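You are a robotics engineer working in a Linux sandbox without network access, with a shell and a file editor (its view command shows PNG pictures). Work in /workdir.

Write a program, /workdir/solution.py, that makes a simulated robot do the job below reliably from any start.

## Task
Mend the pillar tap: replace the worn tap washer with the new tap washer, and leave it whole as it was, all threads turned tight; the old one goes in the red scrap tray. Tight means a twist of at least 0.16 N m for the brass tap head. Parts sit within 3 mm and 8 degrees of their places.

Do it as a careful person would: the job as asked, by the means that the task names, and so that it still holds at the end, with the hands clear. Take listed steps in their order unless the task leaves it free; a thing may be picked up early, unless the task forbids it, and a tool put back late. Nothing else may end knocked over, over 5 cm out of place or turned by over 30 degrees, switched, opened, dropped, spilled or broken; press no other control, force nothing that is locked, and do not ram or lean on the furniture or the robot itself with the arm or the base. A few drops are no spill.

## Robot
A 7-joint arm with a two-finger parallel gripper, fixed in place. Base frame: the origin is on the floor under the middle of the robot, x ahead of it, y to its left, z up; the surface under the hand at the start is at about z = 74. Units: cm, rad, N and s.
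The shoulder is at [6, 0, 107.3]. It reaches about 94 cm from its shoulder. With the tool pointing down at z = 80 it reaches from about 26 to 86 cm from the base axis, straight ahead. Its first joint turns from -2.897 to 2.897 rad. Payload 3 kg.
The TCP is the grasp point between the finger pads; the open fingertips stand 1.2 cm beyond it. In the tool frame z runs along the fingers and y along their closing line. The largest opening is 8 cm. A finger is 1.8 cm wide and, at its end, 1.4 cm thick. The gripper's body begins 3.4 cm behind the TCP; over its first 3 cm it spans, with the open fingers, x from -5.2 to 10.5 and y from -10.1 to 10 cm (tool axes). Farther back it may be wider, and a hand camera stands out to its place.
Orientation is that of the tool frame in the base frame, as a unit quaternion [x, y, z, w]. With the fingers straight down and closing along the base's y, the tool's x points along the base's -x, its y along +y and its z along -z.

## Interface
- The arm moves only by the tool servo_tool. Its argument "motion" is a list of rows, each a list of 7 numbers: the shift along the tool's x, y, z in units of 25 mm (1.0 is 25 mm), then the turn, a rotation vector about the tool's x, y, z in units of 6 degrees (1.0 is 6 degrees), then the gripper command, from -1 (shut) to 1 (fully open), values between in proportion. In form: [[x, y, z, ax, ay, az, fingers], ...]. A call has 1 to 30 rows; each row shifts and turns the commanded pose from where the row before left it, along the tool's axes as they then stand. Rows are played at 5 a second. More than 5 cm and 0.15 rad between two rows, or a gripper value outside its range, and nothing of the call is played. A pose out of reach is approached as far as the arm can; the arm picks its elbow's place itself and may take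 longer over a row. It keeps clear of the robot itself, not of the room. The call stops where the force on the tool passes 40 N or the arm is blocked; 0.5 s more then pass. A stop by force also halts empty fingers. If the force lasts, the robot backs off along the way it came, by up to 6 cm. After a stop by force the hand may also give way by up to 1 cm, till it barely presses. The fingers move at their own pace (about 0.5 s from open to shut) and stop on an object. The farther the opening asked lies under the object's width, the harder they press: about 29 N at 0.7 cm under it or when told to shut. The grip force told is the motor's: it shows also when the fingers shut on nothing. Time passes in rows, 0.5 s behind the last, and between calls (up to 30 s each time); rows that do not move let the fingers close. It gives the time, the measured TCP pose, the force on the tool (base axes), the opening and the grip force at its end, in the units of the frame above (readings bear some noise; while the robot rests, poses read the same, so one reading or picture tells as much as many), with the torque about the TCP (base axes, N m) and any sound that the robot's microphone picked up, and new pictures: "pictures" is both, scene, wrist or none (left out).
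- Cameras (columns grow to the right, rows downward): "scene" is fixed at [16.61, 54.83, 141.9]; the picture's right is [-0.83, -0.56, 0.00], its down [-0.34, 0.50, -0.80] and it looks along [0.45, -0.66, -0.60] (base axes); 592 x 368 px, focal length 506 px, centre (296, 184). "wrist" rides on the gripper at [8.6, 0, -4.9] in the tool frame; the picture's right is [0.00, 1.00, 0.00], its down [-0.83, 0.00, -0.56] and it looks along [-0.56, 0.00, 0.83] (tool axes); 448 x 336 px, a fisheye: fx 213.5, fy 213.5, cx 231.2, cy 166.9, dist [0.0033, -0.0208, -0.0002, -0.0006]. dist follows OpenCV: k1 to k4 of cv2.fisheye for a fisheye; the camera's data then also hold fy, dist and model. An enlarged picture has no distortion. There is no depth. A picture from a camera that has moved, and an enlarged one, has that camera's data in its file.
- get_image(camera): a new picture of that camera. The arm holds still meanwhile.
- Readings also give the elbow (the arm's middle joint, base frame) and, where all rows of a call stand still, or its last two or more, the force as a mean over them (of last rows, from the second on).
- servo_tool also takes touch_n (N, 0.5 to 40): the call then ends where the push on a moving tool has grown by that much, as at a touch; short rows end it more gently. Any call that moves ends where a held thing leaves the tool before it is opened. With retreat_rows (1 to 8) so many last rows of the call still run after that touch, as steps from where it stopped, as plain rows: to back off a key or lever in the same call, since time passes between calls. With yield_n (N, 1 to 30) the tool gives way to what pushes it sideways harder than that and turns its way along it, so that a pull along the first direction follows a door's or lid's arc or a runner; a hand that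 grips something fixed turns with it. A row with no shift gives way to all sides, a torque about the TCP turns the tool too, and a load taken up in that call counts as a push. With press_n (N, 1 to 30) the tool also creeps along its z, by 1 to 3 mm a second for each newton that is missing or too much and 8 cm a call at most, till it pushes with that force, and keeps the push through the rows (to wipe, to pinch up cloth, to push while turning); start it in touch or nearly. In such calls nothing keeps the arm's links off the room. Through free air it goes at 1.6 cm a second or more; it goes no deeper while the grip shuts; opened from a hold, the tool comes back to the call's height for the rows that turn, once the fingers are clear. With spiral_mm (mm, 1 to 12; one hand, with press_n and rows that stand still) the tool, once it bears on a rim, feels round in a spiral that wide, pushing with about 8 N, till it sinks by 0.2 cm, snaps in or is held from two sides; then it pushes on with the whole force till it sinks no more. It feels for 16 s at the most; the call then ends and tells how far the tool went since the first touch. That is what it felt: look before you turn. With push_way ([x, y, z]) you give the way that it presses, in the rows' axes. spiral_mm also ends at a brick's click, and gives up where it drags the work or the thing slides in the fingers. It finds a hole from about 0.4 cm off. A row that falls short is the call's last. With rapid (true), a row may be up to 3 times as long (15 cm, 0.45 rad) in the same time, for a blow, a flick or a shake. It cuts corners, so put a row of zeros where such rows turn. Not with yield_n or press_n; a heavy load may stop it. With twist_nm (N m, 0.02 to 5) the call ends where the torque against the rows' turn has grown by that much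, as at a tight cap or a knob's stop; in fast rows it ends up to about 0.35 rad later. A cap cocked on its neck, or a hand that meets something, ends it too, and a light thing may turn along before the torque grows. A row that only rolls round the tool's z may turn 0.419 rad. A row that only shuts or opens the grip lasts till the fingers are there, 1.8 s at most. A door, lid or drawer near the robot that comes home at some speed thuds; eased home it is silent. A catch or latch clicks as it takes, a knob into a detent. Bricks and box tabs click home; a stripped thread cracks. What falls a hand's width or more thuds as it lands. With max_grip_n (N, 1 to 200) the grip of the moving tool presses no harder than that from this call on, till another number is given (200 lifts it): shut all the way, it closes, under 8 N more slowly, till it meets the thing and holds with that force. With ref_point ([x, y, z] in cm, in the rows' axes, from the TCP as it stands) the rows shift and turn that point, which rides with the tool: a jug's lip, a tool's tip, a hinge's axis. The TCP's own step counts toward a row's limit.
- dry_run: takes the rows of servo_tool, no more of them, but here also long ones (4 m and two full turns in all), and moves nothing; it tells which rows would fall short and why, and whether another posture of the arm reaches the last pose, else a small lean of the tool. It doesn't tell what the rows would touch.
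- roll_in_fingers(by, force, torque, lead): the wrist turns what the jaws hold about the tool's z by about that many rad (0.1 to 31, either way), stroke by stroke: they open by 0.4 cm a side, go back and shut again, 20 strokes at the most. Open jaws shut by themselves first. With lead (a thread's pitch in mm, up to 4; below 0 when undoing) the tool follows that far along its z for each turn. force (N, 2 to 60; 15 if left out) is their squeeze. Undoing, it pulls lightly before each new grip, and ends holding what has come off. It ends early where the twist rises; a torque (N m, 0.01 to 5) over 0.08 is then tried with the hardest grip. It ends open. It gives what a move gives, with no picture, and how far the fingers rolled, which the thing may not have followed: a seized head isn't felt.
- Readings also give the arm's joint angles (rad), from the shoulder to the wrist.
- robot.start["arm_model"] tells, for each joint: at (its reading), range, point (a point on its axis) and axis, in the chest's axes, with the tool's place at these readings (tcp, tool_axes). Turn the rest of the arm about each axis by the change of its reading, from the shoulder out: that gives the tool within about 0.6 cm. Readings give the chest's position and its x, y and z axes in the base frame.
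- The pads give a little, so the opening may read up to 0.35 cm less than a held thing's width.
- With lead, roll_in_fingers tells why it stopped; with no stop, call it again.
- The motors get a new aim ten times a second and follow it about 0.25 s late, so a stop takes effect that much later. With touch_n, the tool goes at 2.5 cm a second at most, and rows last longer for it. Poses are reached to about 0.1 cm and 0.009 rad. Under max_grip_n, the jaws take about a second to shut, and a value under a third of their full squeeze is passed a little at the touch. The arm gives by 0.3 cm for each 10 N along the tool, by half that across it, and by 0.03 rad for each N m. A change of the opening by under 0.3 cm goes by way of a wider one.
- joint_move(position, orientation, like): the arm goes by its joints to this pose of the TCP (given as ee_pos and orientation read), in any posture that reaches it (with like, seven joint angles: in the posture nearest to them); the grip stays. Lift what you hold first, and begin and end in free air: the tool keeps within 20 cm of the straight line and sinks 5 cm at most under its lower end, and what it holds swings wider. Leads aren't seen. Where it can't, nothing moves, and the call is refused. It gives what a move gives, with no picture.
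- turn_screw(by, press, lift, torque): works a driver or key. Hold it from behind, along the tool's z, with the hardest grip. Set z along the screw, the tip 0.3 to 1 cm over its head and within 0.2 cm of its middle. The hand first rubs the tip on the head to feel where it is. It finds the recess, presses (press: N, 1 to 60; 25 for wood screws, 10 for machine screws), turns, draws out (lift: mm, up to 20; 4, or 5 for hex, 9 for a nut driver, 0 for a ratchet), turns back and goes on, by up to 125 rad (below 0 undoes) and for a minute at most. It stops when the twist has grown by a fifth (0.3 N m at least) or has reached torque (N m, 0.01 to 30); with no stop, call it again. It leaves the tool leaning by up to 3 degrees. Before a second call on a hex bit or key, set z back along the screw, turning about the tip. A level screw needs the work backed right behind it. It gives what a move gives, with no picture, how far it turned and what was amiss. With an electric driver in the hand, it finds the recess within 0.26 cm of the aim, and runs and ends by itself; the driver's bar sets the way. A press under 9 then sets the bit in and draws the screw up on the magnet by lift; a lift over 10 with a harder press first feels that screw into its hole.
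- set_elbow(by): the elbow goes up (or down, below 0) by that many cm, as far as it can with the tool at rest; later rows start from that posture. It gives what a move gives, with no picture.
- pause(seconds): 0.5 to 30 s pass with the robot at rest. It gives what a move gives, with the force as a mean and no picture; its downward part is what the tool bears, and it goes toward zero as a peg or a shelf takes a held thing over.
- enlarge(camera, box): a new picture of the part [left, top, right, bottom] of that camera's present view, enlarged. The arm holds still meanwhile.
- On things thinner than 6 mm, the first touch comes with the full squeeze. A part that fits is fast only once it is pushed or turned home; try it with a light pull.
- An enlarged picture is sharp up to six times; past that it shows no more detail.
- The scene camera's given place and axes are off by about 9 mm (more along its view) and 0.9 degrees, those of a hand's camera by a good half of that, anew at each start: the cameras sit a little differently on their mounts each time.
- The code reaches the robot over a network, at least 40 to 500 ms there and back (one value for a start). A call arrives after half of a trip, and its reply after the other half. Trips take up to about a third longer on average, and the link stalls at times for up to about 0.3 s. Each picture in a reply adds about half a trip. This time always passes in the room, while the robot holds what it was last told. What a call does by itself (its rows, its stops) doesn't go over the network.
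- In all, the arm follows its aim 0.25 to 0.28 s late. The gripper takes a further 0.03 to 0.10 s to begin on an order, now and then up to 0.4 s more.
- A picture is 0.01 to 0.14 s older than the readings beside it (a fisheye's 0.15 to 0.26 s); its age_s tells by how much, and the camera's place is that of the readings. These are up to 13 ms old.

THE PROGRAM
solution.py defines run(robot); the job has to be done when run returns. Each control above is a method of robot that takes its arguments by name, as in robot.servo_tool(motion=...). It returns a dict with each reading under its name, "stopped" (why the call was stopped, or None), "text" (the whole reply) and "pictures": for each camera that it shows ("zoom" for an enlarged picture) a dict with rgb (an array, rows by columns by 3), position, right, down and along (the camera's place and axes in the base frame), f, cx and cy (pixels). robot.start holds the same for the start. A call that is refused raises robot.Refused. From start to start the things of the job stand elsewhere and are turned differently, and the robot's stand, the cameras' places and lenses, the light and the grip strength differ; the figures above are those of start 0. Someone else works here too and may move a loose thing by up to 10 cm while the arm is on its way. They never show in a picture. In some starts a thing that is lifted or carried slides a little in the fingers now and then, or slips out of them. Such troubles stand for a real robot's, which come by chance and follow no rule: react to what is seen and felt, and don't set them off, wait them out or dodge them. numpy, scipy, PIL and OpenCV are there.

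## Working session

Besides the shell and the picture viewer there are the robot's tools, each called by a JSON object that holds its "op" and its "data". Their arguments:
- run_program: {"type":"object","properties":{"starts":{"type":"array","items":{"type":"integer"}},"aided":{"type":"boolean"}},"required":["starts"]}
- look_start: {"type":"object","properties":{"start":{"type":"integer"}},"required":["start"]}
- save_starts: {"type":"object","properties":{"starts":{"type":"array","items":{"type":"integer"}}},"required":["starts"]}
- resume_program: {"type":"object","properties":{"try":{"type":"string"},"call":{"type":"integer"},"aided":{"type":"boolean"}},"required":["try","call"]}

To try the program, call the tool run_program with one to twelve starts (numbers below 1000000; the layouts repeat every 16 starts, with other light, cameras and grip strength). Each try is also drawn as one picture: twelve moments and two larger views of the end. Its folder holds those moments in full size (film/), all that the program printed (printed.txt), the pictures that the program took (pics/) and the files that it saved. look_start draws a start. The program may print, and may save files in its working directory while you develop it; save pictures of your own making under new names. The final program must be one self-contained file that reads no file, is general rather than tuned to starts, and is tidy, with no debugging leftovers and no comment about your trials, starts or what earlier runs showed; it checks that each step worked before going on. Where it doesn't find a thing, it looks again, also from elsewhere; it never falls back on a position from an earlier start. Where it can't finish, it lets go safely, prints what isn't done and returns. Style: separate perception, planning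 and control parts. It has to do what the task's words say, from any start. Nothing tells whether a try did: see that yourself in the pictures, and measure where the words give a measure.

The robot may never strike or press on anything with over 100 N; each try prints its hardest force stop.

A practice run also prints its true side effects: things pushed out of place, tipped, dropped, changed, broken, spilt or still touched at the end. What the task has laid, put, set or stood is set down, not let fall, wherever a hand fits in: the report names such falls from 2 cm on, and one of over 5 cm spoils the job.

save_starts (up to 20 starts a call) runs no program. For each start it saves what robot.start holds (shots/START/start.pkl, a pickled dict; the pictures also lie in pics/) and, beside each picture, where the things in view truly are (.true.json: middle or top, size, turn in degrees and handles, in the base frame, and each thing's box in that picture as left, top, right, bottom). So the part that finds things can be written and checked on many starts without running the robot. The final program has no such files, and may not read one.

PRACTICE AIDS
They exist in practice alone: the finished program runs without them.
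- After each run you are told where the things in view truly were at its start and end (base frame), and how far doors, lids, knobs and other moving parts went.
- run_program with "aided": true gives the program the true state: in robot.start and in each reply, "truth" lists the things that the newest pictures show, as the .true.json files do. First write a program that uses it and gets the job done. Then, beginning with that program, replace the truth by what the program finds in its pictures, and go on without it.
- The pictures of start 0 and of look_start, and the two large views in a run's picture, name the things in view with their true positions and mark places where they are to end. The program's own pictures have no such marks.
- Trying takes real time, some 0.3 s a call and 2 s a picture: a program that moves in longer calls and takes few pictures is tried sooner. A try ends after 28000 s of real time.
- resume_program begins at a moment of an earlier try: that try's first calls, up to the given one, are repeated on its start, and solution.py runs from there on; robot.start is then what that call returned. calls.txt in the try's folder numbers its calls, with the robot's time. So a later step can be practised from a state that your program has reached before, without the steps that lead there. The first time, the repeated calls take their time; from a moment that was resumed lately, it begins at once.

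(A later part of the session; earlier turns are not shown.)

{"op": "run_program", "data": {"starts": [1058,1113,1102,1100,1045,1070,231,232,233,234,235,236], "aided": false}}

```text
start 1058: the program ran to its end; ended at 959 s after 672 calls; force stops 0; side effects: none; picture: runs/078_start1058/film.png
truly, at the start (base frame, cm): new tap washer middle [33.6, 54.4, 75.7], turned -133.0 degrees; brass tap head middle [51.5, 50.1, 85.1], turned -45.0 degrees; cross handle middle [51.5, 50.1, 88.2], turned -45.0 degrees; scrap tray top [57.6, 33.7, 74.4], turned -53.0 degrees
truly, at the end (base frame, cm): brass tap head middle [51.5, 50.1, 85.1], turned -165.0 degrees; cross handle middle [51.5, 50.1, 88.2], turned -135.0 degrees; worn tap washer middle [57.7, 33.6, 76.1], turned -45.0 degrees; scrap tray top [57.7, 33.7, 74.4], turned -53.0 degrees; red scrap tray middle [57.7, 33.7, 74.9], turned -53.0 degrees; trap body middle [76.2, 27.4, 77.6], turned 45.0 degrees; red seal middle [68.8, 18.6, 74.6], turned -45.0 degrees; black sealing ring middle [76.2, 12.6, 75.2], turned -45.0 degrees; trap bottom middle [83.3, 19.7, 76.6], turned -45.0 degrees; seal rest middle [76.2, 12.6, 74.5], turned -45.0 degrees; tap leaflet middle [62.7, 72.2, 87.3], turned -48.0 degrees
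While trying to take the handle off: the part slipped out of the fingers
While trying to put the new washer in: the new washer has moved
While trying to put the new washer in: the part slipped out of the fingers
While trying to screw the head in tight: the part slipped out of the fingers
While trying to screw the head in tight: the part slipped out of the fingers
The tap is mended.

start 1113: the program ran to its end; ended at 720 s after 463 calls; force stops 0; side effects: none; picture: runs/078_start1113/film.png
truly, at the start (base frame, cm): new tap washer middle [27.9, 49.4, 75.7], turned 52.0 degrees; brass tap head middle [47.9, 53.6, 85.1], turned -45.0 degrees; cross handle middle [47.9, 53.6, 88.2], turned -45.0 degrees; scrap tray top [47.5, 36.7, 74.4], turned -63.0 degrees; red seal middle [65.3, 22.1, 74.6], turned -45.0 degrees; red scrap tray middle [47.5, 36.7, 74.9], turned -63.0 degrees; black sealing ring middle [72.7, 16.1, 75.2], turned -45.0 degrees; seal rest middle [72.7, 16.1, 74.5], turned -45.0 degrees; trap body middle [72.6, 30.9, 77.6], turned 45.0 degrees
truly, at the end (base frame, cm): brass tap head middle [47.9, 53.6, 85.1], turned -47.0 degrees; cross handle middle [47.9, 53.6, 88.2], turned -45.0 degrees; worn tap washer middle [47.3, 36.8, 76.1], turned -54.0 degrees; scrap tray top [47.5, 36.6, 74.4], turned -63.0 degrees; red scrap tray middle [47.5, 36.6, 74.9], turned -63.0 degrees; trap body middle [72.6, 30.9, 77.6], turned 45.0 degrees; red seal middle [65.3, 22.1, 74.6], turned -45.0 degrees; tap leaflet middle [70.3, 65.0, 87.3], turned -43.0 degrees; black sealing ring middle [72.7, 16.1, 75.2], turned -45.0 degrees
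While trying to take the head out: the part slipped out of the fingers
The tap is mended.

start 1102: the program ran to its end; ended at 859 s after 616 calls; force stops 0; side effects: spare tap head on the floor; picture: runs/078_start1102/film.png
truly, at the start (base frame, cm): new tap washer middle [30.6, 48.6, 75.7], turned -93.0 degrees; brass tap head middle [47.9, 53.6, 85.1], turned -45.0 degrees; cross handle middle [47.9, 53.6, 88.2], turned -45.0 degrees; scrap tray top [55.2, 37.4, 74.4], turned -80.0 degrees; red scrap tray middle [55.2, 37.4, 74.9], turned -80.0 degrees
truly, at the end (base frame, cm): new tap washer middle [48.0, 53.6, 82.9], turned -132.0 degrees; cross handle middle [40.0, 39.6, 75.0], turned -60.0 degrees; worn tap washer middle [55.3, 37.4, 76.1], turned -42.0 degrees; scrap tray top [55.3, 37.5, 74.4], turned -80.0 degrees
While trying to take the head out: the part slipped out of the fingers
While trying to put the new washer in: the new washer has moved
While trying to screw the head in tight: the part slipped out of the fingers
While trying to screw the head in tight: the tap head isn't in sight
While trying to screw the head in tight: the tap head isn't in sight
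While trying to screw the head in tight: the tap head isn't in sight
Not done: screw the head in tight; push the handle on; see that the worn washer is still in the tray

start 1100: the program ran to its end; ended at 626 s after 449 calls; force stops 0; side effects: none; picture: runs/078_start1100/film.png
truly, at the start (base frame, cm): new tap washer middle [49.5, 66.8, 75.7], turned 49.0 degrees; brass tap head middle [51.5, 57.1, 85.1], turned -45.0 degrees; cross handle middle [51.5, 57.1, 88.2], turned -45.0 degrees; scrap tray top [64.0, 42.4, 74.4], turned -31.0 degrees
truly, at the end (base frame, cm): brass tap head middle [51.5, 57.1, 85.1], turned -46.0 degrees; cross handle middle [51.5, 57.1, 88.2], turned -45.0 degrees; worn tap washer middle [63.8, 42.3, 76.1], turned -11.0 degrees; scrap tray top [64.0, 42.5, 74.4], turned -31.0 degrees; red scrap tray middle [64.0, 42.5, 74.9], turned -31.0 degrees; trap body middle [76.2, 34.5, 77.6], turned 45.0 degrees; red seal middle [68.8, 25.7, 74.6], turned -45.0 degrees; trap bottom middle [83.3, 26.7, 76.6], turned -45.0 degrees; tap leaflet middle [65.0, 72.4, 87.3], turned -44.0 degrees; black sealing ring middle [76.2, 19.7, 75.2], turned -45.0 degrees; seal rest middle [76.2, 19.7, 74.5], turned -45.0 degrees
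The tap is mended.

start 1045: the program ran to its end; ended at 772 s after 470 calls; force stops 0; side effects: none; picture: runs/078_start1045/film.png
truly, at the start (base frame, cm): new tap washer middle [77.5, 23.4, 75.7], turned -39.0 degrees; brass tap head middle [66.8, 34.0, 85.1], turned -90.0 degrees; cross handle middle [66.8, 34.0, 88.2], turned -90.0 degrees; scrap tray top [47.5, 28.6, 74.4], turned 103.0 degrees
truly, at the end (base frame, cm): brass tap head middle [66.8, 34.0, 85.1], turned -90.0 degrees; cross handle middle [66.8, 34.0, 88.2], turned -180.0 degrees; worn tap washer middle [47.5, 28.7, 76.1], turned -88.0 degrees; scrap tray top [47.6, 28.7, 74.4], turned 103.0 degrees; red scrap tray middle [47.6, 28.7, 74.9], turned 103.0 degrees; red seal middle [56.8, -0.5, 74.6], turned -90.0 degrees; trap body middle [68.2, 0.5, 77.6], turned 0.0 degrees
While trying to take the handle off: the part slipped out of the fingers
While trying to put the new washer in: the new washer has moved
The tap is mended.

start 1070: the program ran to its end; ended at 730 s after 444 calls; force stops 0; side effects: none; picture: runs/078_start1070/film.png
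truly, at the start (base frame, cm): new tap washer middle [30.6, 48.6, 75.7], turned -93.0 degrees; brass tap head middle [47.9, 53.6, 85.1], turned -45.0 degrees; cross handle middle [47.9, 53.6, 88.2], turned -45.0 degrees; scrap tray top [55.2, 37.4, 74.4], turned -80.0 degrees
truly, at the end (base frame, cm): brass tap head middle [47.9, 53.6, 85.1], turned -45.0 degrees; cross handle middle [47.9, 53.6, 88.2], turned -45.0 degrees; worn tap washer middle [55.3, 37.5, 76.1], turned -43.0 degrees; scrap tray top [55.3, 37.5, 74.4], turned -80.0 degrees; red scrap tray middle [55.3, 37.5, 74.9], turned -80.0 degrees; trap body middle [72.6, 30.9, 77.6], turned 45.0 degrees; red seal middle [65.3, 22.1, 74.6], turned -45.0 degrees; black sealing ring middle [72.7, 16.1, 75.2], turned -45.0 degrees; trap bottom middle [79.8, 23.2, 76.6], turned -45.0 degrees; seal rest middle [72.7, 16.1, 74.5], turned -45.0 degrees
While trying to put the new washer in: the new washer has moved
The tap is mended.

start 231: the program ran to its end; ended at 591 s after 446 calls; force stops 0; side effects: none; picture: runs/078_start231/film.png
truly, at the start (base frame, cm): new tap washer middle [53.0, 17.7, 75.7], turned -16.0 degrees; brass tap head middle [66.8, 9.0, 85.1], turned -90.0 degrees; cross handle middle [66.8, 9.0, 88.2], turned -90.0 degrees; scrap tray top [49.8, 1.2, 74.4], turned -117.0 degrees; red seal middle [56.8, -25.5, 74.6], turned -90.0 degrees; red scrap tray middle [49.8, 1.2, 74.9], turned -117.0 degrees; trap body middle [68.2, -24.5, 77.6], turned 0.0 degrees; black sealing ring middle [57.8, -35.0, 75.2], turned -90.0 degrees; seal rest middle [57.8, -35.0, 74.5], turned -90.0 degrees
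truly, at the end (base frame, cm): brass tap head middle [66.8, 9.0, 85.1], turned -93.0 degrees; cross handle middle [66.8, 9.0, 88.2], turned -89.0 degrees; worn tap washer middle [49.6, 1.2, 76.1], turned -93.0 degrees; scrap tray top [49.8, 1.2, 74.4], turned -117.0 degrees; red scrap tray middle [49.8, 1.2, 74.9], turned -117.0 degrees; red seal middle [56.8, -25.5, 74.6], turned -90.0 degrees; trap body middle [68.2, -24.5, 77.6], turned 0.0 degrees
The tap is mended.

start 232: the program ran to its end; ended at 714 s after 550 calls; force stops 0; side effects: none; picture: runs/078_start232/film.png
truly, at the start (base frame, cm): new tap washer middle [41.3, 54.6, 75.7], turned 171.0 degrees; brass tap head middle [51.5, 50.1, 85.1], turned -45.0 degrees; cross handle middle [51.5, 50.1, 88.2], turned -45.0 degrees; scrap tray top [49.2, 35.3, 74.4], turned -40.0 degrees
truly, at the end (base frame, cm): brass tap head middle [51.5, 50.1, 85.1], turned 72.0 degrees; cross handle middle [51.5, 50.1, 88.2], turned -45.0 degrees; worn tap washer middle [49.2, 35.2, 76.1], turned -54.0 degrees; scrap tray top [49.2, 35.3, 74.4], turned -40.0 degrees; red scrap tray middle [49.2, 35.3, 74.9], turned -40.0 degrees; tap leaflet middle [64.1, 60.4, 87.3], turned -50.0 degrees; trap body middle [76.2, 27.4, 77.6], turned 45.0 degrees; red seal middle [68.8, 18.6, 74.6], turned -45.0 degrees
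While trying to screw the head in tight: the part slipped out of the fingers
While trying to screw the head in tight: the part slipped out of the fingers
The tap is mended.

start 233: the program ran to its end; ended at 571 s after 473 calls; force stops 0; side effects: none; picture: runs/078_start233/film.png
truly, at the start (base frame, cm): new tap washer middle [27.9, 49.4, 75.7], turned 52.0 degrees; brass tap head middle [47.9, 53.6, 85.1], turned -45.0 degrees; cross handle middle [47.9, 53.6, 88.2], turned -45.0 degrees; scrap tray top [47.5, 36.7, 74.4], turned -63.0 degrees; red scrap tray middle [47.5, 36.7, 74.9], turned -63.0 degrees
truly, at the end (base frame, cm): brass tap head middle [47.9, 53.6, 85.1], turned -47.0 degrees; cross handle middle [47.9, 53.6, 88.2], turned -45.0 degrees; worn tap washer middle [47.5, 36.7, 76.1], turned -57.0 degrees; scrap tray top [47.6, 36.7, 74.4], turned -63.0 degrees; red scrap tray middle [47.6, 36.7, 74.9], turned -63.0 degrees; trap body middle [72.6, 30.9, 77.6], turned 45.0 degrees; red seal middle [65.3, 22.1, 74.6], turned -45.0 degrees; tap leaflet middle [70.3, 65.0, 87.3], turned -43.0 degrees
While trying to put the new washer in: the new washer has moved
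The tap is mended.

start 234: the program ran to its end; ended at 729 s after 533 calls; force stops 0; side effects: none; picture: runs/078_start234/film.png
truly, at the start (base frame, cm): new tap washer middle [34.7, 62.3, 75.7], turned -127.0 degrees; brass tap head middle [51.5, 57.1, 85.1], turned -45.0 degrees; cross handle middle [51.5, 57.1, 88.2], turned -45.0 degrees; scrap tray top [54.0, 39.6, 74.4], turned -64.0 degrees; red scrap tray middle [54.0, 39.6, 74.9], turned -64.0 degrees
truly, at the end (base frame, cm): brass tap head middle [51.5, 57.1, 85.1], turned 133.0 degrees; cross handle middle [51.5, 57.1, 88.2], turned -135.0 degrees; worn tap washer middle [53.8, 39.7, 76.1], turned -55.0 degrees; scrap tray top [54.0, 39.7, 74.4], turned -64.0 degrees; red scrap tray middle [54.0, 39.7, 74.9], turned -64.0 degrees; trap body middle [76.2, 34.5, 77.6], turned 45.0 degrees; red seal middle [68.8, 25.7, 74.6], turned -45.0 degrees; black sealing ring middle [76.2, 19.7, 75.2], turned -45.0 degrees; seal rest middle [76.2, 19.7, 74.5], turned -45.0 degrees; tap leaflet middle [64.6, 73.1, 87.3], turned -51.0 degrees; trap bottom middle [83.3, 26.7, 76.6], turned -45.0 degrees
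While trying to take the head out: the part slipped out of the fingers
While trying to put the new washer in: the new washer has moved
While trying to push the handle on: the part slipped out of the fingers
While trying to push the handle on: the part slid in the fingers
While trying to push the handle on: the part slipped out of the fingers
The tap is mended.

start 235: the program ran to its end; ended at 544 s after 368 calls; force stops 0; side effects: spare tap handle on the floor; picture: runs/078_start235/film.png
truly, at the start (base frame, cm): new tap washer middle [25.8, 68.1, 75.7], turned 27.0 degrees; brass tap head middle [47.9, 60.7, 85.1], turned -45.0 degrees; cross handle middle [47.9, 60.7, 88.2], turned -45.0 degrees; scrap tray top [54.4, 40.1, 74.4], turned -54.0 degrees
truly, at the end (base frame, cm): new tap washer middle [25.8, 68.1, 75.7], turned 27.0 degrees; brass tap head middle [47.9, 60.7, 85.1], turned -45.0 degrees; scrap tray top [54.4, 40.1, 74.4], turned -54.0 degrees; red scrap tray middle [54.4, 40.1, 74.9], turned -54.0 degrees; red seal middle [65.3, 29.2, 74.6], turned -45.0 degrees
While trying to take the handle off: the part slipped out of the fingers
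While trying to take the handle off: the handle isn't in sight
While trying to take the handle off: the handle isn't in sight
While trying to take the handle off: the handle isn't in sight
Not done: take the handle off; take the head out; put the worn washer in the scrap tray; put the new washer in; screw the head in tight; push the handle on; see that the worn washer is still in the tray

start 236: the program ran to its end; ended at 622 s after 450 calls; force stops 0; side effects: none; picture: runs/078_start236/film.png
truly, at the start (base frame, cm): new tap washer middle [49.5, 66.8, 75.7], turned 49.0 degrees; brass tap head middle [51.5, 57.1, 85.1], turned -45.0 degrees; cross handle middle [51.5, 57.1, 88.2], turned -45.0 degrees; scrap tray top [64.0, 42.4, 74.4], turned -31.0 degrees
truly, at the end (base frame, cm): brass tap head middle [51.5, 57.1, 85.1], turned -47.0 degrees; cross handle middle [51.5, 57.1, 88.2], turned -45.0 degrees; worn tap washer middle [63.8, 42.5, 76.1], turned -12.0 degrees; scrap tray top [64.1, 42.5, 74.4], turned -31.0 degrees; red scrap tray middle [64.1, 42.5, 74.9], turned -31.0 degrees; trap body middle [76.2, 34.5, 77.6], turned 45.0 degrees; red seal middle [68.8, 25.7, 74.6], turned -45.0 degrees; trap bottom middle [83.3, 26.7, 76.6], turned -45.0 degrees; tap leaflet middle [65.0, 72.4, 87.3], turned -44.0 degrees; black sealing ring middle [76.2, 19.7, 75.2], turned -45.0 degrees; seal rest middle [76.2, 19.7, 74.5], turned -45.0 degrees
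The tap is mended.
```

```bash
cd /workdir && cmp solution.py dev/sol_070.py && echo same && wc -l solution.py && ls runs | tail -15 && cat runs/078_start1102/printed.txt && echo ---- && cat runs/078_start235/printed.txt
```

```text
same
1831 solution.py
070_start229
070_start230
077_start219
078_start1045
078_start1058
078_start1070
078_start1100
078_start1102
078_start1113
078_start231
078_start232
078_start233
078_start234
078_start235
078_start236
While trying to take the head out: the part slipped out of the fingers
While trying to put the new washer in: the new washer has moved
While trying to screw the head in tight: the part slipped out of the fingers
While trying to screw the head in tight: the tap head isn't in sight
While trying to screw the head in tight: the tap head isn't in sight
While trying to screw the head in tight: the tap head isn't in sight
Not done: screw the head in tight; push the handle on; see that the worn washer is still in the tray
----
While trying to take the handle off: the part slipped out of the fingers
While trying to take the handle off: the handle isn't in sight
While trying to take the handle off: the handle isn't in sight
While trying to take the handle off: the handle isn't in sight
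Not done: take the handle off; take the head out; put the worn washer in the scrap tray; put the new washer in; screw the head in tight; push the handle on; see that the worn washer is still in the tray
```

View /workdir/runs/078_start1102/film.png

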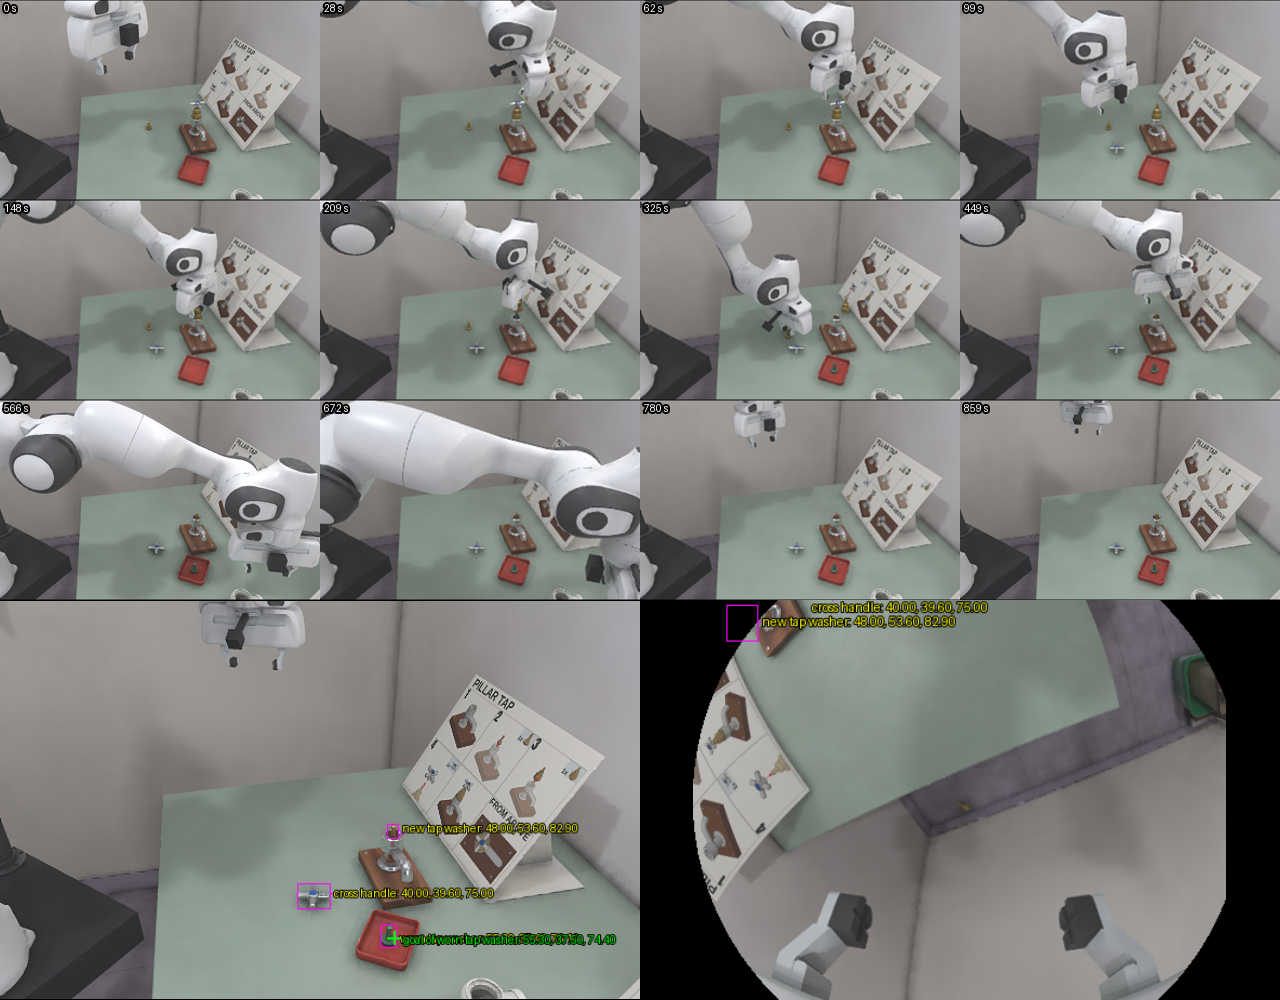

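View /workdir/runs/078_start235/film.png

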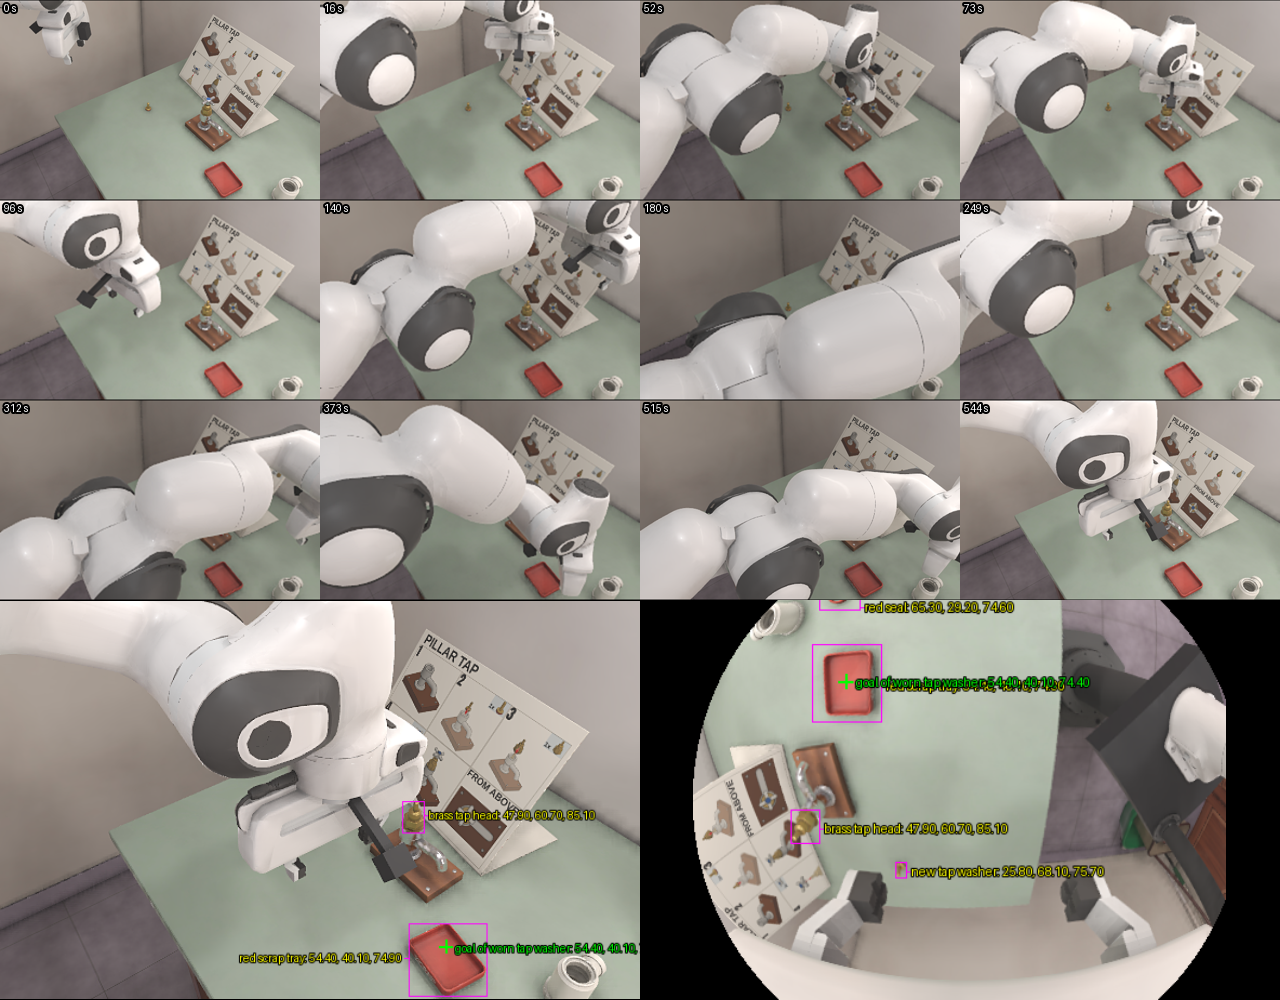

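```bash
cd /workdir && ls runs/078_start235 runs/078_start235/* | head -40; cut -c1-220 runs/078_start235/calls.txt | sed -n 1,110p
```

```text
runs/078_start235/calls.txt
runs/078_start235/film.png
runs/078_start235/printed.txt
runs/078_start235/solution.py

runs/078_start235:
calls.txt
film
film.png
pics
printed.txt
solution.py

runs/078_start235/film:
00_0s.png
01_16s.png
02_52s.png
03_73s.png
04_96s.png
05_140s.png
06_180s.png
07_249s.png
08_312s.png
09_373s.png
10_515s.png
11_544s.png

runs/078_start235/pics:
000_scene.json
000_scene.png
000_wrist.json
000_wrist.png
001_wrist.json
001_wrist.png
002_scene.json
002_scene.png
005_wrist.json
005_wrist.png
008_wrist.json
008_wrist.png
1 0.1 s get_image
2 0.2 s get_image
3 1.0 s servo_tool
4 3.1 s servo_tool
5 3.2 s get_image
6 6.0 s servo_tool
7 6.0 s get_image
8 11.1 s servo_tool
9 11.1 s get_image
10 11.3 s dry_run
11 12.2 s servo_tool
12 13.1 s servo_tool
13 14.2 s pause
14 14.2 s enlarge
15 14.4 s dry_run
16 16.2 s servo_tool
17 17.1 s servo_tool
18 18.2 s pause
19 18.2 s enlarge
20 18.4 s dry_run
21 20.4 s servo_tool
22 21.1 s servo_tool
23 22.2 s pause
24 22.2 s enlarge
25 22.4 s dry_run
26 24.2 s servo_tool
27 24.9 s servo_tool
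28 26.0 s pause
29 26.1 s enlarge
30 26.2 s dry_run
31 27.8 s servo_tool
32 28.5 s servo_tool
33 29.6 s pause
34 29.6 s enlarge
35 29.8 s dry_run
36 32.2 s servo_tool
37 33.4 s pause
38 33.4 s enlarge
39 33.6 s dry_run
40 35.6 s servo_tool
41 36.4 s servo_tool
42 37.4 s pause
43 37.5 s enlarge
44 37.6 s dry_run
45 40.5 s servo_tool
46 41.4 s servo_tool
47 42.5 s pause
48 42.5 s enlarge
49 42.7 s dry_run
50 43.6 s servo_tool
51 46.4 s servo_tool
52 47.4 s pause
53 47.5 s enlarge
54 47.7 s dry_run
55 50.5 s servo_tool
56 51.5 s pause
57 51.6 s enlarge
58 52.5 s servo_tool
59 56.7 s servo_tool
60 57.7 s pause
61 57.8 s enlarge
62 61.0 s servo_tool
63 62.0 s pause
64 62.1 s enlarge
65 62.2 s dry_run
66 63.2 s servo_tool
67 66.6 s servo_tool
68 67.3 s servo_tool
69 68.5 s servo_tool
70 70.2 s servo_tool
71 71.0 s servo_tool
72 73.1 s servo_tool
73 74.8 s servo_tool
74 75.8 s servo_tool
75 76.0 s dry_run
76 78.2 s servo_tool
77 81.0 s servo_tool
78 82.0 s servo_tool
79 83.2 s servo_tool
80 83.2 s get_image
81 84.2 s servo_tool
82 85.8 s servo_tool
83 86.8 s pause
84 86.9 s enlarge
85 90.1 s servo_tool
86 91.2 s pause
87 91.2 s enlarge
88 93.7 s servo_tool
89 95.9 s servo_tool
90 95.9 s get_image
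91 98.8 s servo_tool
92 98.8 s get_image
93 103.9 s servo_tool
94 104.0 s get_image
95 107.0 s servo_tool
96 107.1 s get_image
97 109.9 s servo_tool
98 110.0 s get_image
99 115.0 s servo_tool
100 115.1 s get_image
101 117.5 s servo_tool
102 117.6 s get_image
103 121.5 s servo_tool
104 122.7 s servo_tool
105 123.7 s pause
106 123.8 s enlarge
107 124.6 s servo_tool
108 128.6 s servo_tool
109 129.9 s servo_tool
110 130.9 s pause
```

```bash
cd /workdir && cat dev/src/5_job.py
```

```text
# ============================================================================= job

PATIENCE = 25            # the weight of mishaps after which a step is given up
STROKE = 183 * DEG       # of the wrist on the head
TIGHT = 0.36             # N m; well over the least that counts as tight


class Job:
    def __init__(self, robot):
        self.troubles = (Mishap, robot.Refused, ValueError, cv2.error)    # the last two: a picture that makes no sense
        self.arm = Arm(robot)
        self.eyes = Eyes(robot, self.arm)
        self.bench = None
        self.homes = {}      # part: its pose in the whole tap
        self.lost = {}       # part: where it was last known to be
        self.held = None     # the part in the hand,
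        self.grip = None     # its pose in the tool's frame,
        self.lean = None     # and, where that pose is unsure, the pitch at which it was picked up
        self.dropped = set()  # parts that have fallen to where they are
        self.foiled = []     # tool poses at which a grip has failed
        self.fruitless = []  # tool poses from which a lost part hasn't shown
        self.doubted = []    # places from which a part has seemed to move

    def run(self):
        steps = [("find the tap", self.find_tap),
                 ("take the handle off", self.take_handle_off),
                 ("take the head out", self.take_head_out),
                 ("put the worn washer in the scrap tray", self.scrap_worn_washer),
                 ("put the new washer in", self.fit_new_washer),
                 ("screw the head in tight", self.fit_head),
                 ("push the handle on", self.fit_handle),
                 ("see that the worn washer is still in the tray", self.scrap_worn_washer)]
        try:
            while steps and self.persist(*steps[0]):
                steps.pop(0)
        finally:
            self.withdraw()
            print("Not done: " + "; ".join(name for name, _ in steps) if steps else "The tap is mended.")

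    def persist(self, name, step):
        """Tries a step, with the hand emptied before each new try."""
        patience = PATIENCE
        while patience > 0:
            try:
                self.empty_hand()
                step()
                return True
            except self.troubles as trouble:
                print(f"While trying to {name}: {trouble}")
                patience -= getattr(trouble, "weight", Mishap.weight)
        return False

    def empty_hand(self):
        """Notes a part that has slipped out as lost, and puts down one that is still held."""
        part = self.held
        if part is None:
            return
        if not self.arm.holding:
            self.lost[part] = self.arm.pose.position
            self.dropped.add(part)
            self.held = None
        elif not self.bench.on_tap(part, self.arm.pose @ self.grip) or self.lifts_freely():
            self.check_grip()
            self.lift()
            self.park()
        else:
            self.release()

    def withdraw(self):
        """Lets go of whatever is held, on a free spot or else straight below, and takes the hand up."""
        arm = self.arm
        table = self.bench.table if self.bench else TABLE_GUESS

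        def lower():
            if arm.holding:
                arm.move(arm.aim.lifted_to(table), pace=0.4, touch_n=2.5)
                arm.open(open_width(arm.width))

        def rise():
            arm.move(raised(arm.aim, table + HIGH), pace=2.0)

        for step in (self.empty_hand, lower, rise):
            try:
                step()
            except self.troubles as trouble:
                print(f"While letting go: {trouble}")

    # ---- the steps

    def find_tap(self):
        """Finds the tap, and measures it and the hand camera's mount on the handle's blue cap."""
        views, cap = self.search_tap()
        self.bench = self.map_bench(views, cap)
        sightings = []
        boxes = np.vstack([HAND, finger_boxes(8.0)])
        for station in STATIONS:
            tool = calibration_pose(cap, *station)
            if self.bench.room(tool, boxes, self.bench.obstacles()) < 0.7 or not self.arm.reaches([tool]):
                continue
            self.travel(tool)
            close_up = self.eyes.close_up(cap - 0.5 * UP, 4.0)
            pixel = cap_pixel(close_up, cap)
            if pixel is None:
                continue
            mount, place, misfit = calibrate([*sightings, (close_up, pixel)], cap)
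            if misfit < 0.1:
                sightings.append((close_up, pixel))
                cap, self.eyes.mounts["wrist"] = place, mount
                for view in views + [view for view, _ in sightings]:
                    view.remount(mount)
                self.bench = self.map_bench(views, cap)
        if len(sightings) < 6:
            raise Mishap("too few close views agree on the blue cap")
        self.homes[HANDLE] = self.bench.parts[HANDLE] = handle_under([view for view, _ in sightings], cap)

    def take_handle_off(self):
        pose = self.locate(HANDLE)
        if self.bench.on_tap(HANDLE, pose):
            self.pick_up(HANDLE, pose)
            self.park()
            self.confirm(HANDLE, lambda pose: not self.bench.on_tap(HANDLE, pose), "is still on the tap")

    def take_head_out(self):
        pose = self.locate(HEAD)
        self.homes.setdefault(HEAD, standing(self.bench.tap.position + HEAD.seat * UP, pose.yaw))
        if self.bench.on_tap(HEAD, pose):
            if self.in_thread(pose):
                self.unscrew(pose)
                self.lift()
            else:
                self.pick_up(HEAD, pose)
            self.park()
            self.confirm(HEAD, lambda pose: not self.bench.on_tap(HEAD, pose), "is still on the tap")

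    def scrap_worn_washer(self):
        pose = self.locate(WORN)
        if not self.bench.on_tap(WORN, pose):
            self.find_tray()
            if self.scrapped(pose) and WORN not in self.dropped:
                return
        self.dropped.discard(WORN)
        self.pick_up(WORN, pose)
        if self.lean is not None:      # too unsure a grip to carry it high
            self.park()
            self.pick_up(WORN, self.locate(WORN))
        tray = self.find_tray().position
        if not self.set_down(tray + TRAY_FLOOR * UP, lambda: gap(self.find_tray(go=False).position, tray) < 1):
            raise Mishap("the tray has moved or has no room for the hand")
        self.confirm(WORN, self.scrapped, "isn't in the tray")

    def fit_new_washer(self):
        home = standing(self.bench.tap.position + NEW.seat * UP)

        def seated(pose):
            top = pose.place(NEW.height * UP) - home.place(NEW.height * UP)
            return abs(top[2]) < 0.25 and gap(top, 0) < 0.35

        pose = self.locate(NEW)
        if seated(pose) and NEW not in self.dropped:
            return
        self.fetch(NEW, pose)
        home = standing(home.position, (tool_pose(home.position, bearing(home.position)) @ self.grip).yaw)
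        self.offer(home, RIM_TOP - NEW.seat)
        self.push_home(home, 0.15)
        self.release()
        self.confirm(NEW, seated, "isn't seated")

    def fit_head(self):
        """The thread ends at the turn at which it was started, so a head that ends askew is started anew."""
        home = self.homes[HEAD]
        self.seat_head(home)
        for _ in range(2):
            if askew(HEAD, self.bench.parts[HEAD], home):
                self.take_head_out()
                self.seat_head(home)

    def seat_head(self, home):
        pose = self.locate(HEAD)
        if self.in_thread(pose):
            self.grip_hexagon(pose, 140 * DEG)
        else:
            if not self.bench.on_tap(HEAD, pose):
                self.fit_new_washer()      # sees that it is still seated
            self.fetch(HEAD, pose, home)
            self.offer(home, NEW.seat + NEW.height - HEAD.seat)
        self.push_home(home, 0.8)
        pose = self.arm.pose @ self.grip
        self.screw_in(standing(at_height(home.position, pose.z), pose.yaw))
        self.release()
        self.confirm(HEAD, lambda pose: abs(pose.z - home.z) < 0.2, "isn't down on its seat")

    def fit_handle(self):
        home = self.homes[HANDLE]

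        def in_place(pose):
            return (gap(pose.position, home.position) < 0.25 and abs(pose.z - home.z) < 0.17 and pose.tilt < 5 * DEG
                    and not askew(HANDLE, pose, home))

        pose = self.locate(HANDLE)
        if in_place(pose) and HANDLE not in self.dropped:
            return
        self.fetch(HANDLE, pose, home)
        self.offer(home, HEAD.seat + HEAD.height - HANDLE.seat)
        self.push_home(home, 0.6)
        self.arm.move(self.arm.aim.shifted(-1.0 * UP), pace=0.1, touch_n=10)
        self.release()
        self.confirm(HANDLE, in_place, "isn't in its place")

    # ---- looking

    def search_tap(self):
        """Views from round the tap and the rough place of its cap; sweeps the table if no picture shows it."""
        arm, eyes = self.arm, self.eyes
        first = [eyes.overview("wrist"), eyes.overview("scene")]
        arm.move(raised(arm.aim, TABLE_GUESS + HIGH))
        tried = []
        for way in [None] + [angle * DEG for angle in (0, 45, 90, -45, -90)]:
            if way is not None:
                arm.move(tool_pose(at_height(45 * heading(way), TABLE_GUESS + HIGH + 5), way))
                first = [eyes.overview("wrist"), eyes.overview("scene")]
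            for guess in guess_tap(first)[:3]:
                if any(gap(guess, other) < 6 for other in tried):
                    continue
                tried.append(guess)
                views = []
                for tool in survey_poses(guess, TABLE_GUESS):
                    arm.move(tool)
                    views.append(eyes.overview())
                cap = find_cap(views)
                if cap is not None and gap(cap, guess) < 12:
                    return first[:1] + views, cap
        raise Impasse("no tap is in sight")

    @staticmethod
    def map_bench(views, cap):
        foot = cap - CAP_TOP * UP
        return Bench(standing(foot, find_spout(views, foot)), views)

    def look_round(self, near):
        """Overviews from here, then from higher up: of a place, and of the table round the tap."""
        yield self.eyes.overview()
        tap = self.bench.tap.position
        side = 22 * heading(bearing(tap) + np.pi / 2)
        for point in (near, tap, 0.75 * tap + side, 0.75 * tap - side):
            for tool in survey_poses(point, self.bench.table):
                self.travel(tool)
                yield self.eyes.overview()
        yield self.eyes.overview("scene")

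    def find_tray(self, go=True):
        bench = self.bench
        if go and bench.tray is not None:
            self.travel(bench.viewpoints(bench.tray.position)[0])
        for view in self.look_round((bench.tray or bench.tap).position):
            tray = find_tray(view, bench.table)
            if tray is not None:
                bench.tray = tray
                return tray
        raise Impasse("the scrap tray isn't in sight")

    def locate(self, part):
        """The part's pose, looked for where it should be, and then wherever its colour shows."""
        bench = self.bench
        if part in bench.parts and part not in self.lost:
            near = bench.parts[part].place(part.middle)
            if self.inspect(part, near, bench.parts[part]):
                return bench.parts[part]
            self.lost[part] = near
        near = self.lost.setdefault(part, bench.tap.position)
        yaw = (bench.parts.get(part) or self.homes.get(part) or bench.tap).yaw
        bench.parts[part] = standing(bench.tap.position + (part.seat + 1) * UP, yaw)    # most in the way there
        tap_top = bench.tap.position + (part.seat + part.middle[2]) * UP
        self.view_from(bench.viewpoints(at_height(near, bench.table))[0])
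        tried = []
        for turn, view in enumerate(self.look_round(near)):
            for place in bench.suspects(part, view, near, most_doubt=35 + 6 * turn)[:3] + [tap_top]:
                if all(np.linalg.norm(place - other) > 2.5 for other in tried):
                    tried.append(place)
                    if self.inspect(part, place):
                        del self.lost[part]
                        if bench.over_tray(bench.parts[part].position, 7.0):    # the fall may have pushed the tray
                            self.find_tray()
                        return bench.parts[part]
        raise Impasse(f"the {part.name} isn't in sight")

    def view_from(self, tool):
        self.travel(tool)
        if self.held is None and self.arm.fingers < 1:
            self.arm.open(8.0)

    def measure(self, part, near, margin, expected=None):
        """The part's pose near a place, from close views of two sides; or None."""
        bench = self.bench
        yaw = tool_angles(self.arm.aim)[0]
        tools, views = bench.viewpoints(near, self.fruitless), []
        for tool in sorted(tools, key=lambda tool: abs(tool_angles(tool)[0] - yaw)):
            self.view_from(tool)
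            views.append(self.eyes.close_up(near, part.size + margin))
        places, screens = bench.grounds(part, near), bench.screens(part, near)
        pose = measure_pose(part, views, places, expected, screens, bench.in_tap(near))
        self.fruitless = [] if pose else self.fruitless + tools
        return pose

    def inspect(self, part, near, expected=None):
        """Notes the part's pose, if it is near a place. Returns whether it is."""
        bench = self.bench
        margin = 1.5 if expected else 3.5
        pose = self.measure(part, near, margin, expected)
        if pose and gap(pose.place(part.middle), near) > margin:      # the pictures' edges may have cut it off
            pose = self.measure(part, pose.place(part.middle), 3.5)
        if pose is None:
            return False
        if pose.tilt < (15 if part.sole and bench.on_tap(part, pose) else 6) * DEG:
            pose = standing(pose.place(part.grip_height * UP) - part.grip_height * UP, pose.yaw)
        bench.parts[part] = nearest_turn(part, pose, bench.parts[part].yaw)
        return True

    def confirm(self, part, test, fault):
        if not test(self.locate(part)):
            raise Mishap(f"the {part.name} {fault}")

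    def scrapped(self, pose):
        return self.bench.in_tray(pose.place(WORN.middle)) and WORN.heights(pose).min() < self.bench.table + 1.2

    def in_thread(self, pose):
        seat = self.bench.tap.position + HEAD.seat * UP
        return gap(pose.position, seat) < 0.4 and pose.z - seat[2] < 0.75

    def check_still(self, part, pose):
        """Makes sure that a part is still at the pose that was measured.

        One look from close by can mislead, so a pose that was doubted and has been measured again is believed.
        """
        middle = pose.place(part.middle)
        if self.bench.on_tap(part, pose) or any(np.linalg.norm(middle - place) < 0.2 for place in self.doubted):
            return
        view = self.eyes.close_up(middle, part.size + 1)
        outlines = Outlines(part, [view], middle, part.size + 0.5, blind=self.bench.screens(part))
        now = outlines.fit(pose, np.array([0.1, 0.1, 0.01, 0.01, 0.01, 0.02]), softness=FINE)
        least = 0.2 if part is HANDLE and pose.tilt > np.pi / 2 else 0.5    # bare chrome mirrors the fingers
        shift = np.linalg.norm(view.project(now.place(part.middle)) - view.project(middle)) / view.scale(middle)
        if outlines.match(now) < least or shift > 0.3:
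            self.doubted.append(middle)
            raise Mishap(f"the {part.name} has moved")

    def check_grip(self):
        """Looks how the held part sits in the fingers now."""
        part = self.held
        if self.lean is not None:
            return
        view = self.eyes.close_up((self.arm.pose @ self.grip).place(part.middle), part.size + 1.5)
        seen = estimate_grip(part, view, self.arm.pose, self.grip)
        if np.linalg.norm(seen.place(part.points) - self.grip.place(part.points), axis=1).max() > 0.25:
            self.grip = seen

    # ---- handling

    def travel(self, goal):
        arm = self.arm
        load = self.grip.place(self.held.points) if self.held else None
        pace = 2.5 if self.held else 4.0
        for pose in self.bench.route(arm.aim, goal, arm.width if self.held else 4 * arm.fingers + 4, load):
            shift, turn = np.abs(pose.position - arm.aim.position).max(), np.abs(pose.axes - arm.aim.axes).max()
            if shift > 0.01 or turn > 1e-3:
                arm.move(pose, pace)
                if arm.mind_elbow():
                    arm.move(pose, pace)

    def pick_up(self, part, pose):
        """Lifts a part by whatever grip will do; the last of them may brush a leaflet that the part lies against."""
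        bench = self.bench
        for grips in (bench.grasps, bench.pinches, bench.grabs, functools.partial(bench.grabs, give=2.5)):
            if self.take(part, pose, grips(part, pose)):
                return
        self.foiled = []
        raise Impasse(f"the hand doesn't fit round the {part.name}")

    def fetch(self, part, pose, goal=None):
        """Lifts a part by its proper grip; one that lies or is hemmed in is first stood in the open."""
        for _ in range(5):
            if self.take(part, pose, self.bench.grasps(part, pose, goal)):
                return
            self.pick_up(part, pose)
            self.park()
            pose = self.locate(part)
        raise Mishap(f"the {part.name} can't be stood up")

    def take(self, part, pose, grasps):
        """Lifts a part by the first of these grips that the arm reaches, if there is one."""
        for grasp in grasps:
            if not any(alike(grasp.tool, tool) for tool in self.foiled) and self.arm.comes_down_to(grasp.tool):
                try:
                    self.grasp(part, pose, grasp)
                except Knock:
                    self.foiled.append(grasp.tool)
                    raise
                self.lift()
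                return True
        return False

    def grasp(self, part, pose, grasp):
        arm, tool = self.arm, grasp.tool
        clear = part.heights(pose).max() + 0.8 - lowest_corner(finger_boxes(grasp.opening), tool)
        arm.open(grasp.opening)
        self.travel(tool.shifted((clear + 1.5) * UP))
        self.check_still(part, pose)
        arm.settle(tool.shifted(clear * UP))
        if arm.move(tool, pace=0.4, touch_n=5):
            arm.settle(tool)
        elif arm.pose.z > tool.z + 0.3:
            self.foiled.append(tool)
            arm.move(arm.aim.shifted(clear * UP), pace=1.0)
            raise Mishap(f"the fingers met something on their way to the {part.name}")
        self.check_still(part, pose)
        self.shut_on(part, pose, grasp)

    def shut_on(self, part, pose, grasp):
        arm = self.arm
        miss = grasp.tool.local(arm.pose.position) * [part is not HANDLE, 0, 1]    # the pads centre the part
        arm.close(part.squeeze)
        if not arm.holding or abs(arm.width - (grasp.width or arm.width)) > 0.3:
            self.foiled.append(grasp.tool)
            arm.open(max(open_width(arm.width), grasp.opening))
            raise Mishap(f"the fingers didn't shut on the {part.name}")
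        self.held, self.grip = part, (grasp.tool.inverse() @ pose).shifted(-miss)
        self.lean = None if grasp.width else tool_angles(grasp.tool)[1]
        self.bench.parts.pop(part, None)

    def lift(self):
        """Draws the held part straight up, slowly while it may still be in the tap."""
        arm = self.arm
        pose = arm.aim @ self.grip
        if self.bench.on_tap(self.held, pose):
            top = {HANDLE: HEAD.seat + HEAD.height, HEAD: WORN.seat + WORN.height}.get(self.held, RIM_TOP)
            arm.move(arm.aim.shifted(max(0.5, self.bench.table + top + 0.5 - pose.z) * UP), pace=0.3)
        arm.move(arm.aim.shifted(1.5 * UP), pace=1.0)

    def lifts_freely(self):
        """A light pull, within the arm's give; the tool stays where it was if the held part is fast."""
        arm = self.arm
        start, z = arm.aim, arm.pose.z
        arm.move(start.lifted_to(z + 0.55), pace=0.2)
        if arm.pose.z > z + 0.3:
            return True
        arm.move(start)
        return False

    def release(self):
        arm, part = self.arm, self.held
        pose = self.bench.parts[part] = arm.pose @ self.grip
        self.held = None
        self.dropped.discard(part)
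        arm.open(open_width(arm.width))
        arm.move(arm.aim.lifted_to(max(arm.aim.z + 1, part.heights(pose).max() + 2.5)), pace=1.5)
        if pose.tilt > 6 * DEG or self.lean is not None:
            self.lost[part] = pose.place(part.middle)

    def park(self):
        """Puts the held part on a free spot of the table."""
        spots = self.bench.free_spots(self.arm.aim.position)
        if self.lean is not None or best_pitch(self.held, self.grip)[0] > 1:
            spots = spots[gap(spots, self.arm.aim.position) > 7]     # it won't be easier to stand up where it lay
        while len(spots):
            spot = spots[0]
            if self.set_down(spot, lambda: self.is_bare(spot)):
                return
            spots = spots[gap(spots, spot) > 5]
        self.travel(raised(self.arm.aim, self.bench.table + LOOK_HEIGHT + 5, spare=8))    # the arm is freer there
        raise Mishap("no free spot is in reach")

    def is_bare(self, spot):
        """Whether the hand's camera shows bare table round a spot, as far as it sees."""
        view = self.eyes.overview()
        points = spot + np.vstack([ring(2.0), ring(4.0)])
        hidden = ~view.heeded([(self.arm.pose @ self.grip).place(self.held.points)])
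        return view.marked(view.mask("table") | hidden | ~view.lit, points, outside=True).mean() > 0.9

    def set_down(self, spot, still_free):
        """Lowers the held part till it touches, and lets go. Returns False where the spot won't do."""
        arm, part = self.arm, self.held
        hover = 7 if self.lean is None else 3.5
        for looked in (False, True):
            options = self.bench.set_downs(part, self.grip, arm.width, spot, self.lean)
            tool = next(filter(arm.comes_down_to, options), None)
            if tool is None:
                return False
            self.travel(tool.shifted(hover * UP))
            if not looked:
                self.check_grip()
        if not still_free():
            return False
        arm.move(tool.shifted(2.5 * UP), pace=1.5)
        reserve = 1.0 + max(0, lowest_corner(finger_boxes(arm.width), tool) - spot[2])
        for _ in range(3):       # a touch that comes early must come again before it is believed
            if arm.move(tool.shifted(-reserve * UP), pace=0.2, touch_n=2.5):
                raise Mishap(f"the {part.name} didn't come down on anything")
            if arm.pose.z < tool.z + 0.4:
                break
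        self.release()
        return True

    def offer(self, home, depth):
        """Brings the held part just over its place in the tap, into which it goes by depth."""
        part = self.held
        self.travel((home @ self.grip.inverse()).shifted((depth + 2.5) * UP))
        self.check_grip()
        tool = home @ self.grip.inverse()
        upright = -tool.axes[2, 2] > np.cos(8 * DEG)
        if not upright or np.linalg.norm(home.local(tool.position) - part.grip_height * UP) > 0.7:
            raise Mishap(f"the {part.name} has shifted in the fingers")
        self.arm.settle(tool.shifted((depth + 0.4) * UP))

    def push_home(self, home, within):
        """Presses the held part gently into the tap, till its foot is within so much of its home."""
        for options in ({}, {}, {"spiral_mm": 4}):
            self.arm.press(4, **options)
            if (self.arm.pose @ self.grip).z - home.z < within:
                return
        raise Mishap(f"the {self.held.name} doesn't go into its place")

    def grip_hexagon(self, pose, turn):
        """Grips the head where it sits in the tap, with the wrist near a turn from the line of the arm."""
        arm = self.arm
        grasp = proper_grasp(HEAD, nearest_turn(HEAD, pose, bearing(pose.position) + turn))
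        if self.held is None:
            self.grasp(HEAD, pose, grasp)
        else:
            self.held = None
            self.bench.parts[HEAD] = pose
            arm.open(grasp.opening)
            arm.move(grasp.tool, turn=0.4)
            arm.settle(grasp.tool)
            self.shut_on(HEAD, pose, grasp)
        return grasp.tool

    def unscrew(self, pose):
        """Undoes the head by half turns, till a light pull lifts it. Near the thread's end, it pulls more often."""
        for _ in range(12):
            tool = self.grip_hexagon(pose, -40 * DEG)
            near_end = pose.z - self.homes[HEAD].z > 2.2 * THREAD_PITCH
            for angle in np.linspace(0, STROKE, 7) if near_end else [STROKE]:
                self.arm.move(screwed(tool, angle), turn=0.2)
                if self.lifts_freely():
                    return
            pose = screwed(pose, STROKE)
        raise Mishap("the head doesn't come out")

    def screw_in(self, pose):
        """Runs the head in by half turns till it bites, then tightens it degree by degree."""
        arm = self.arm
        for _ in range(12):
            tool = self.grip_hexagon(pose, 140 * DEG)
            if not arm.move(screwed(tool, -STROKE), turn=0.15, twist_nm=0.1):
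                break
            pose = screwed(pose, -STROKE)
        for _ in range(35):
            arm.move(arm.aim.turned(-1.5 * DEG * UP))
            if arm.reading["wrist_torque"][2] > TIGHT:
                return
        raise Mishap("the head doesn't come tight")


def run(robot):
    Job(robot).run()
```

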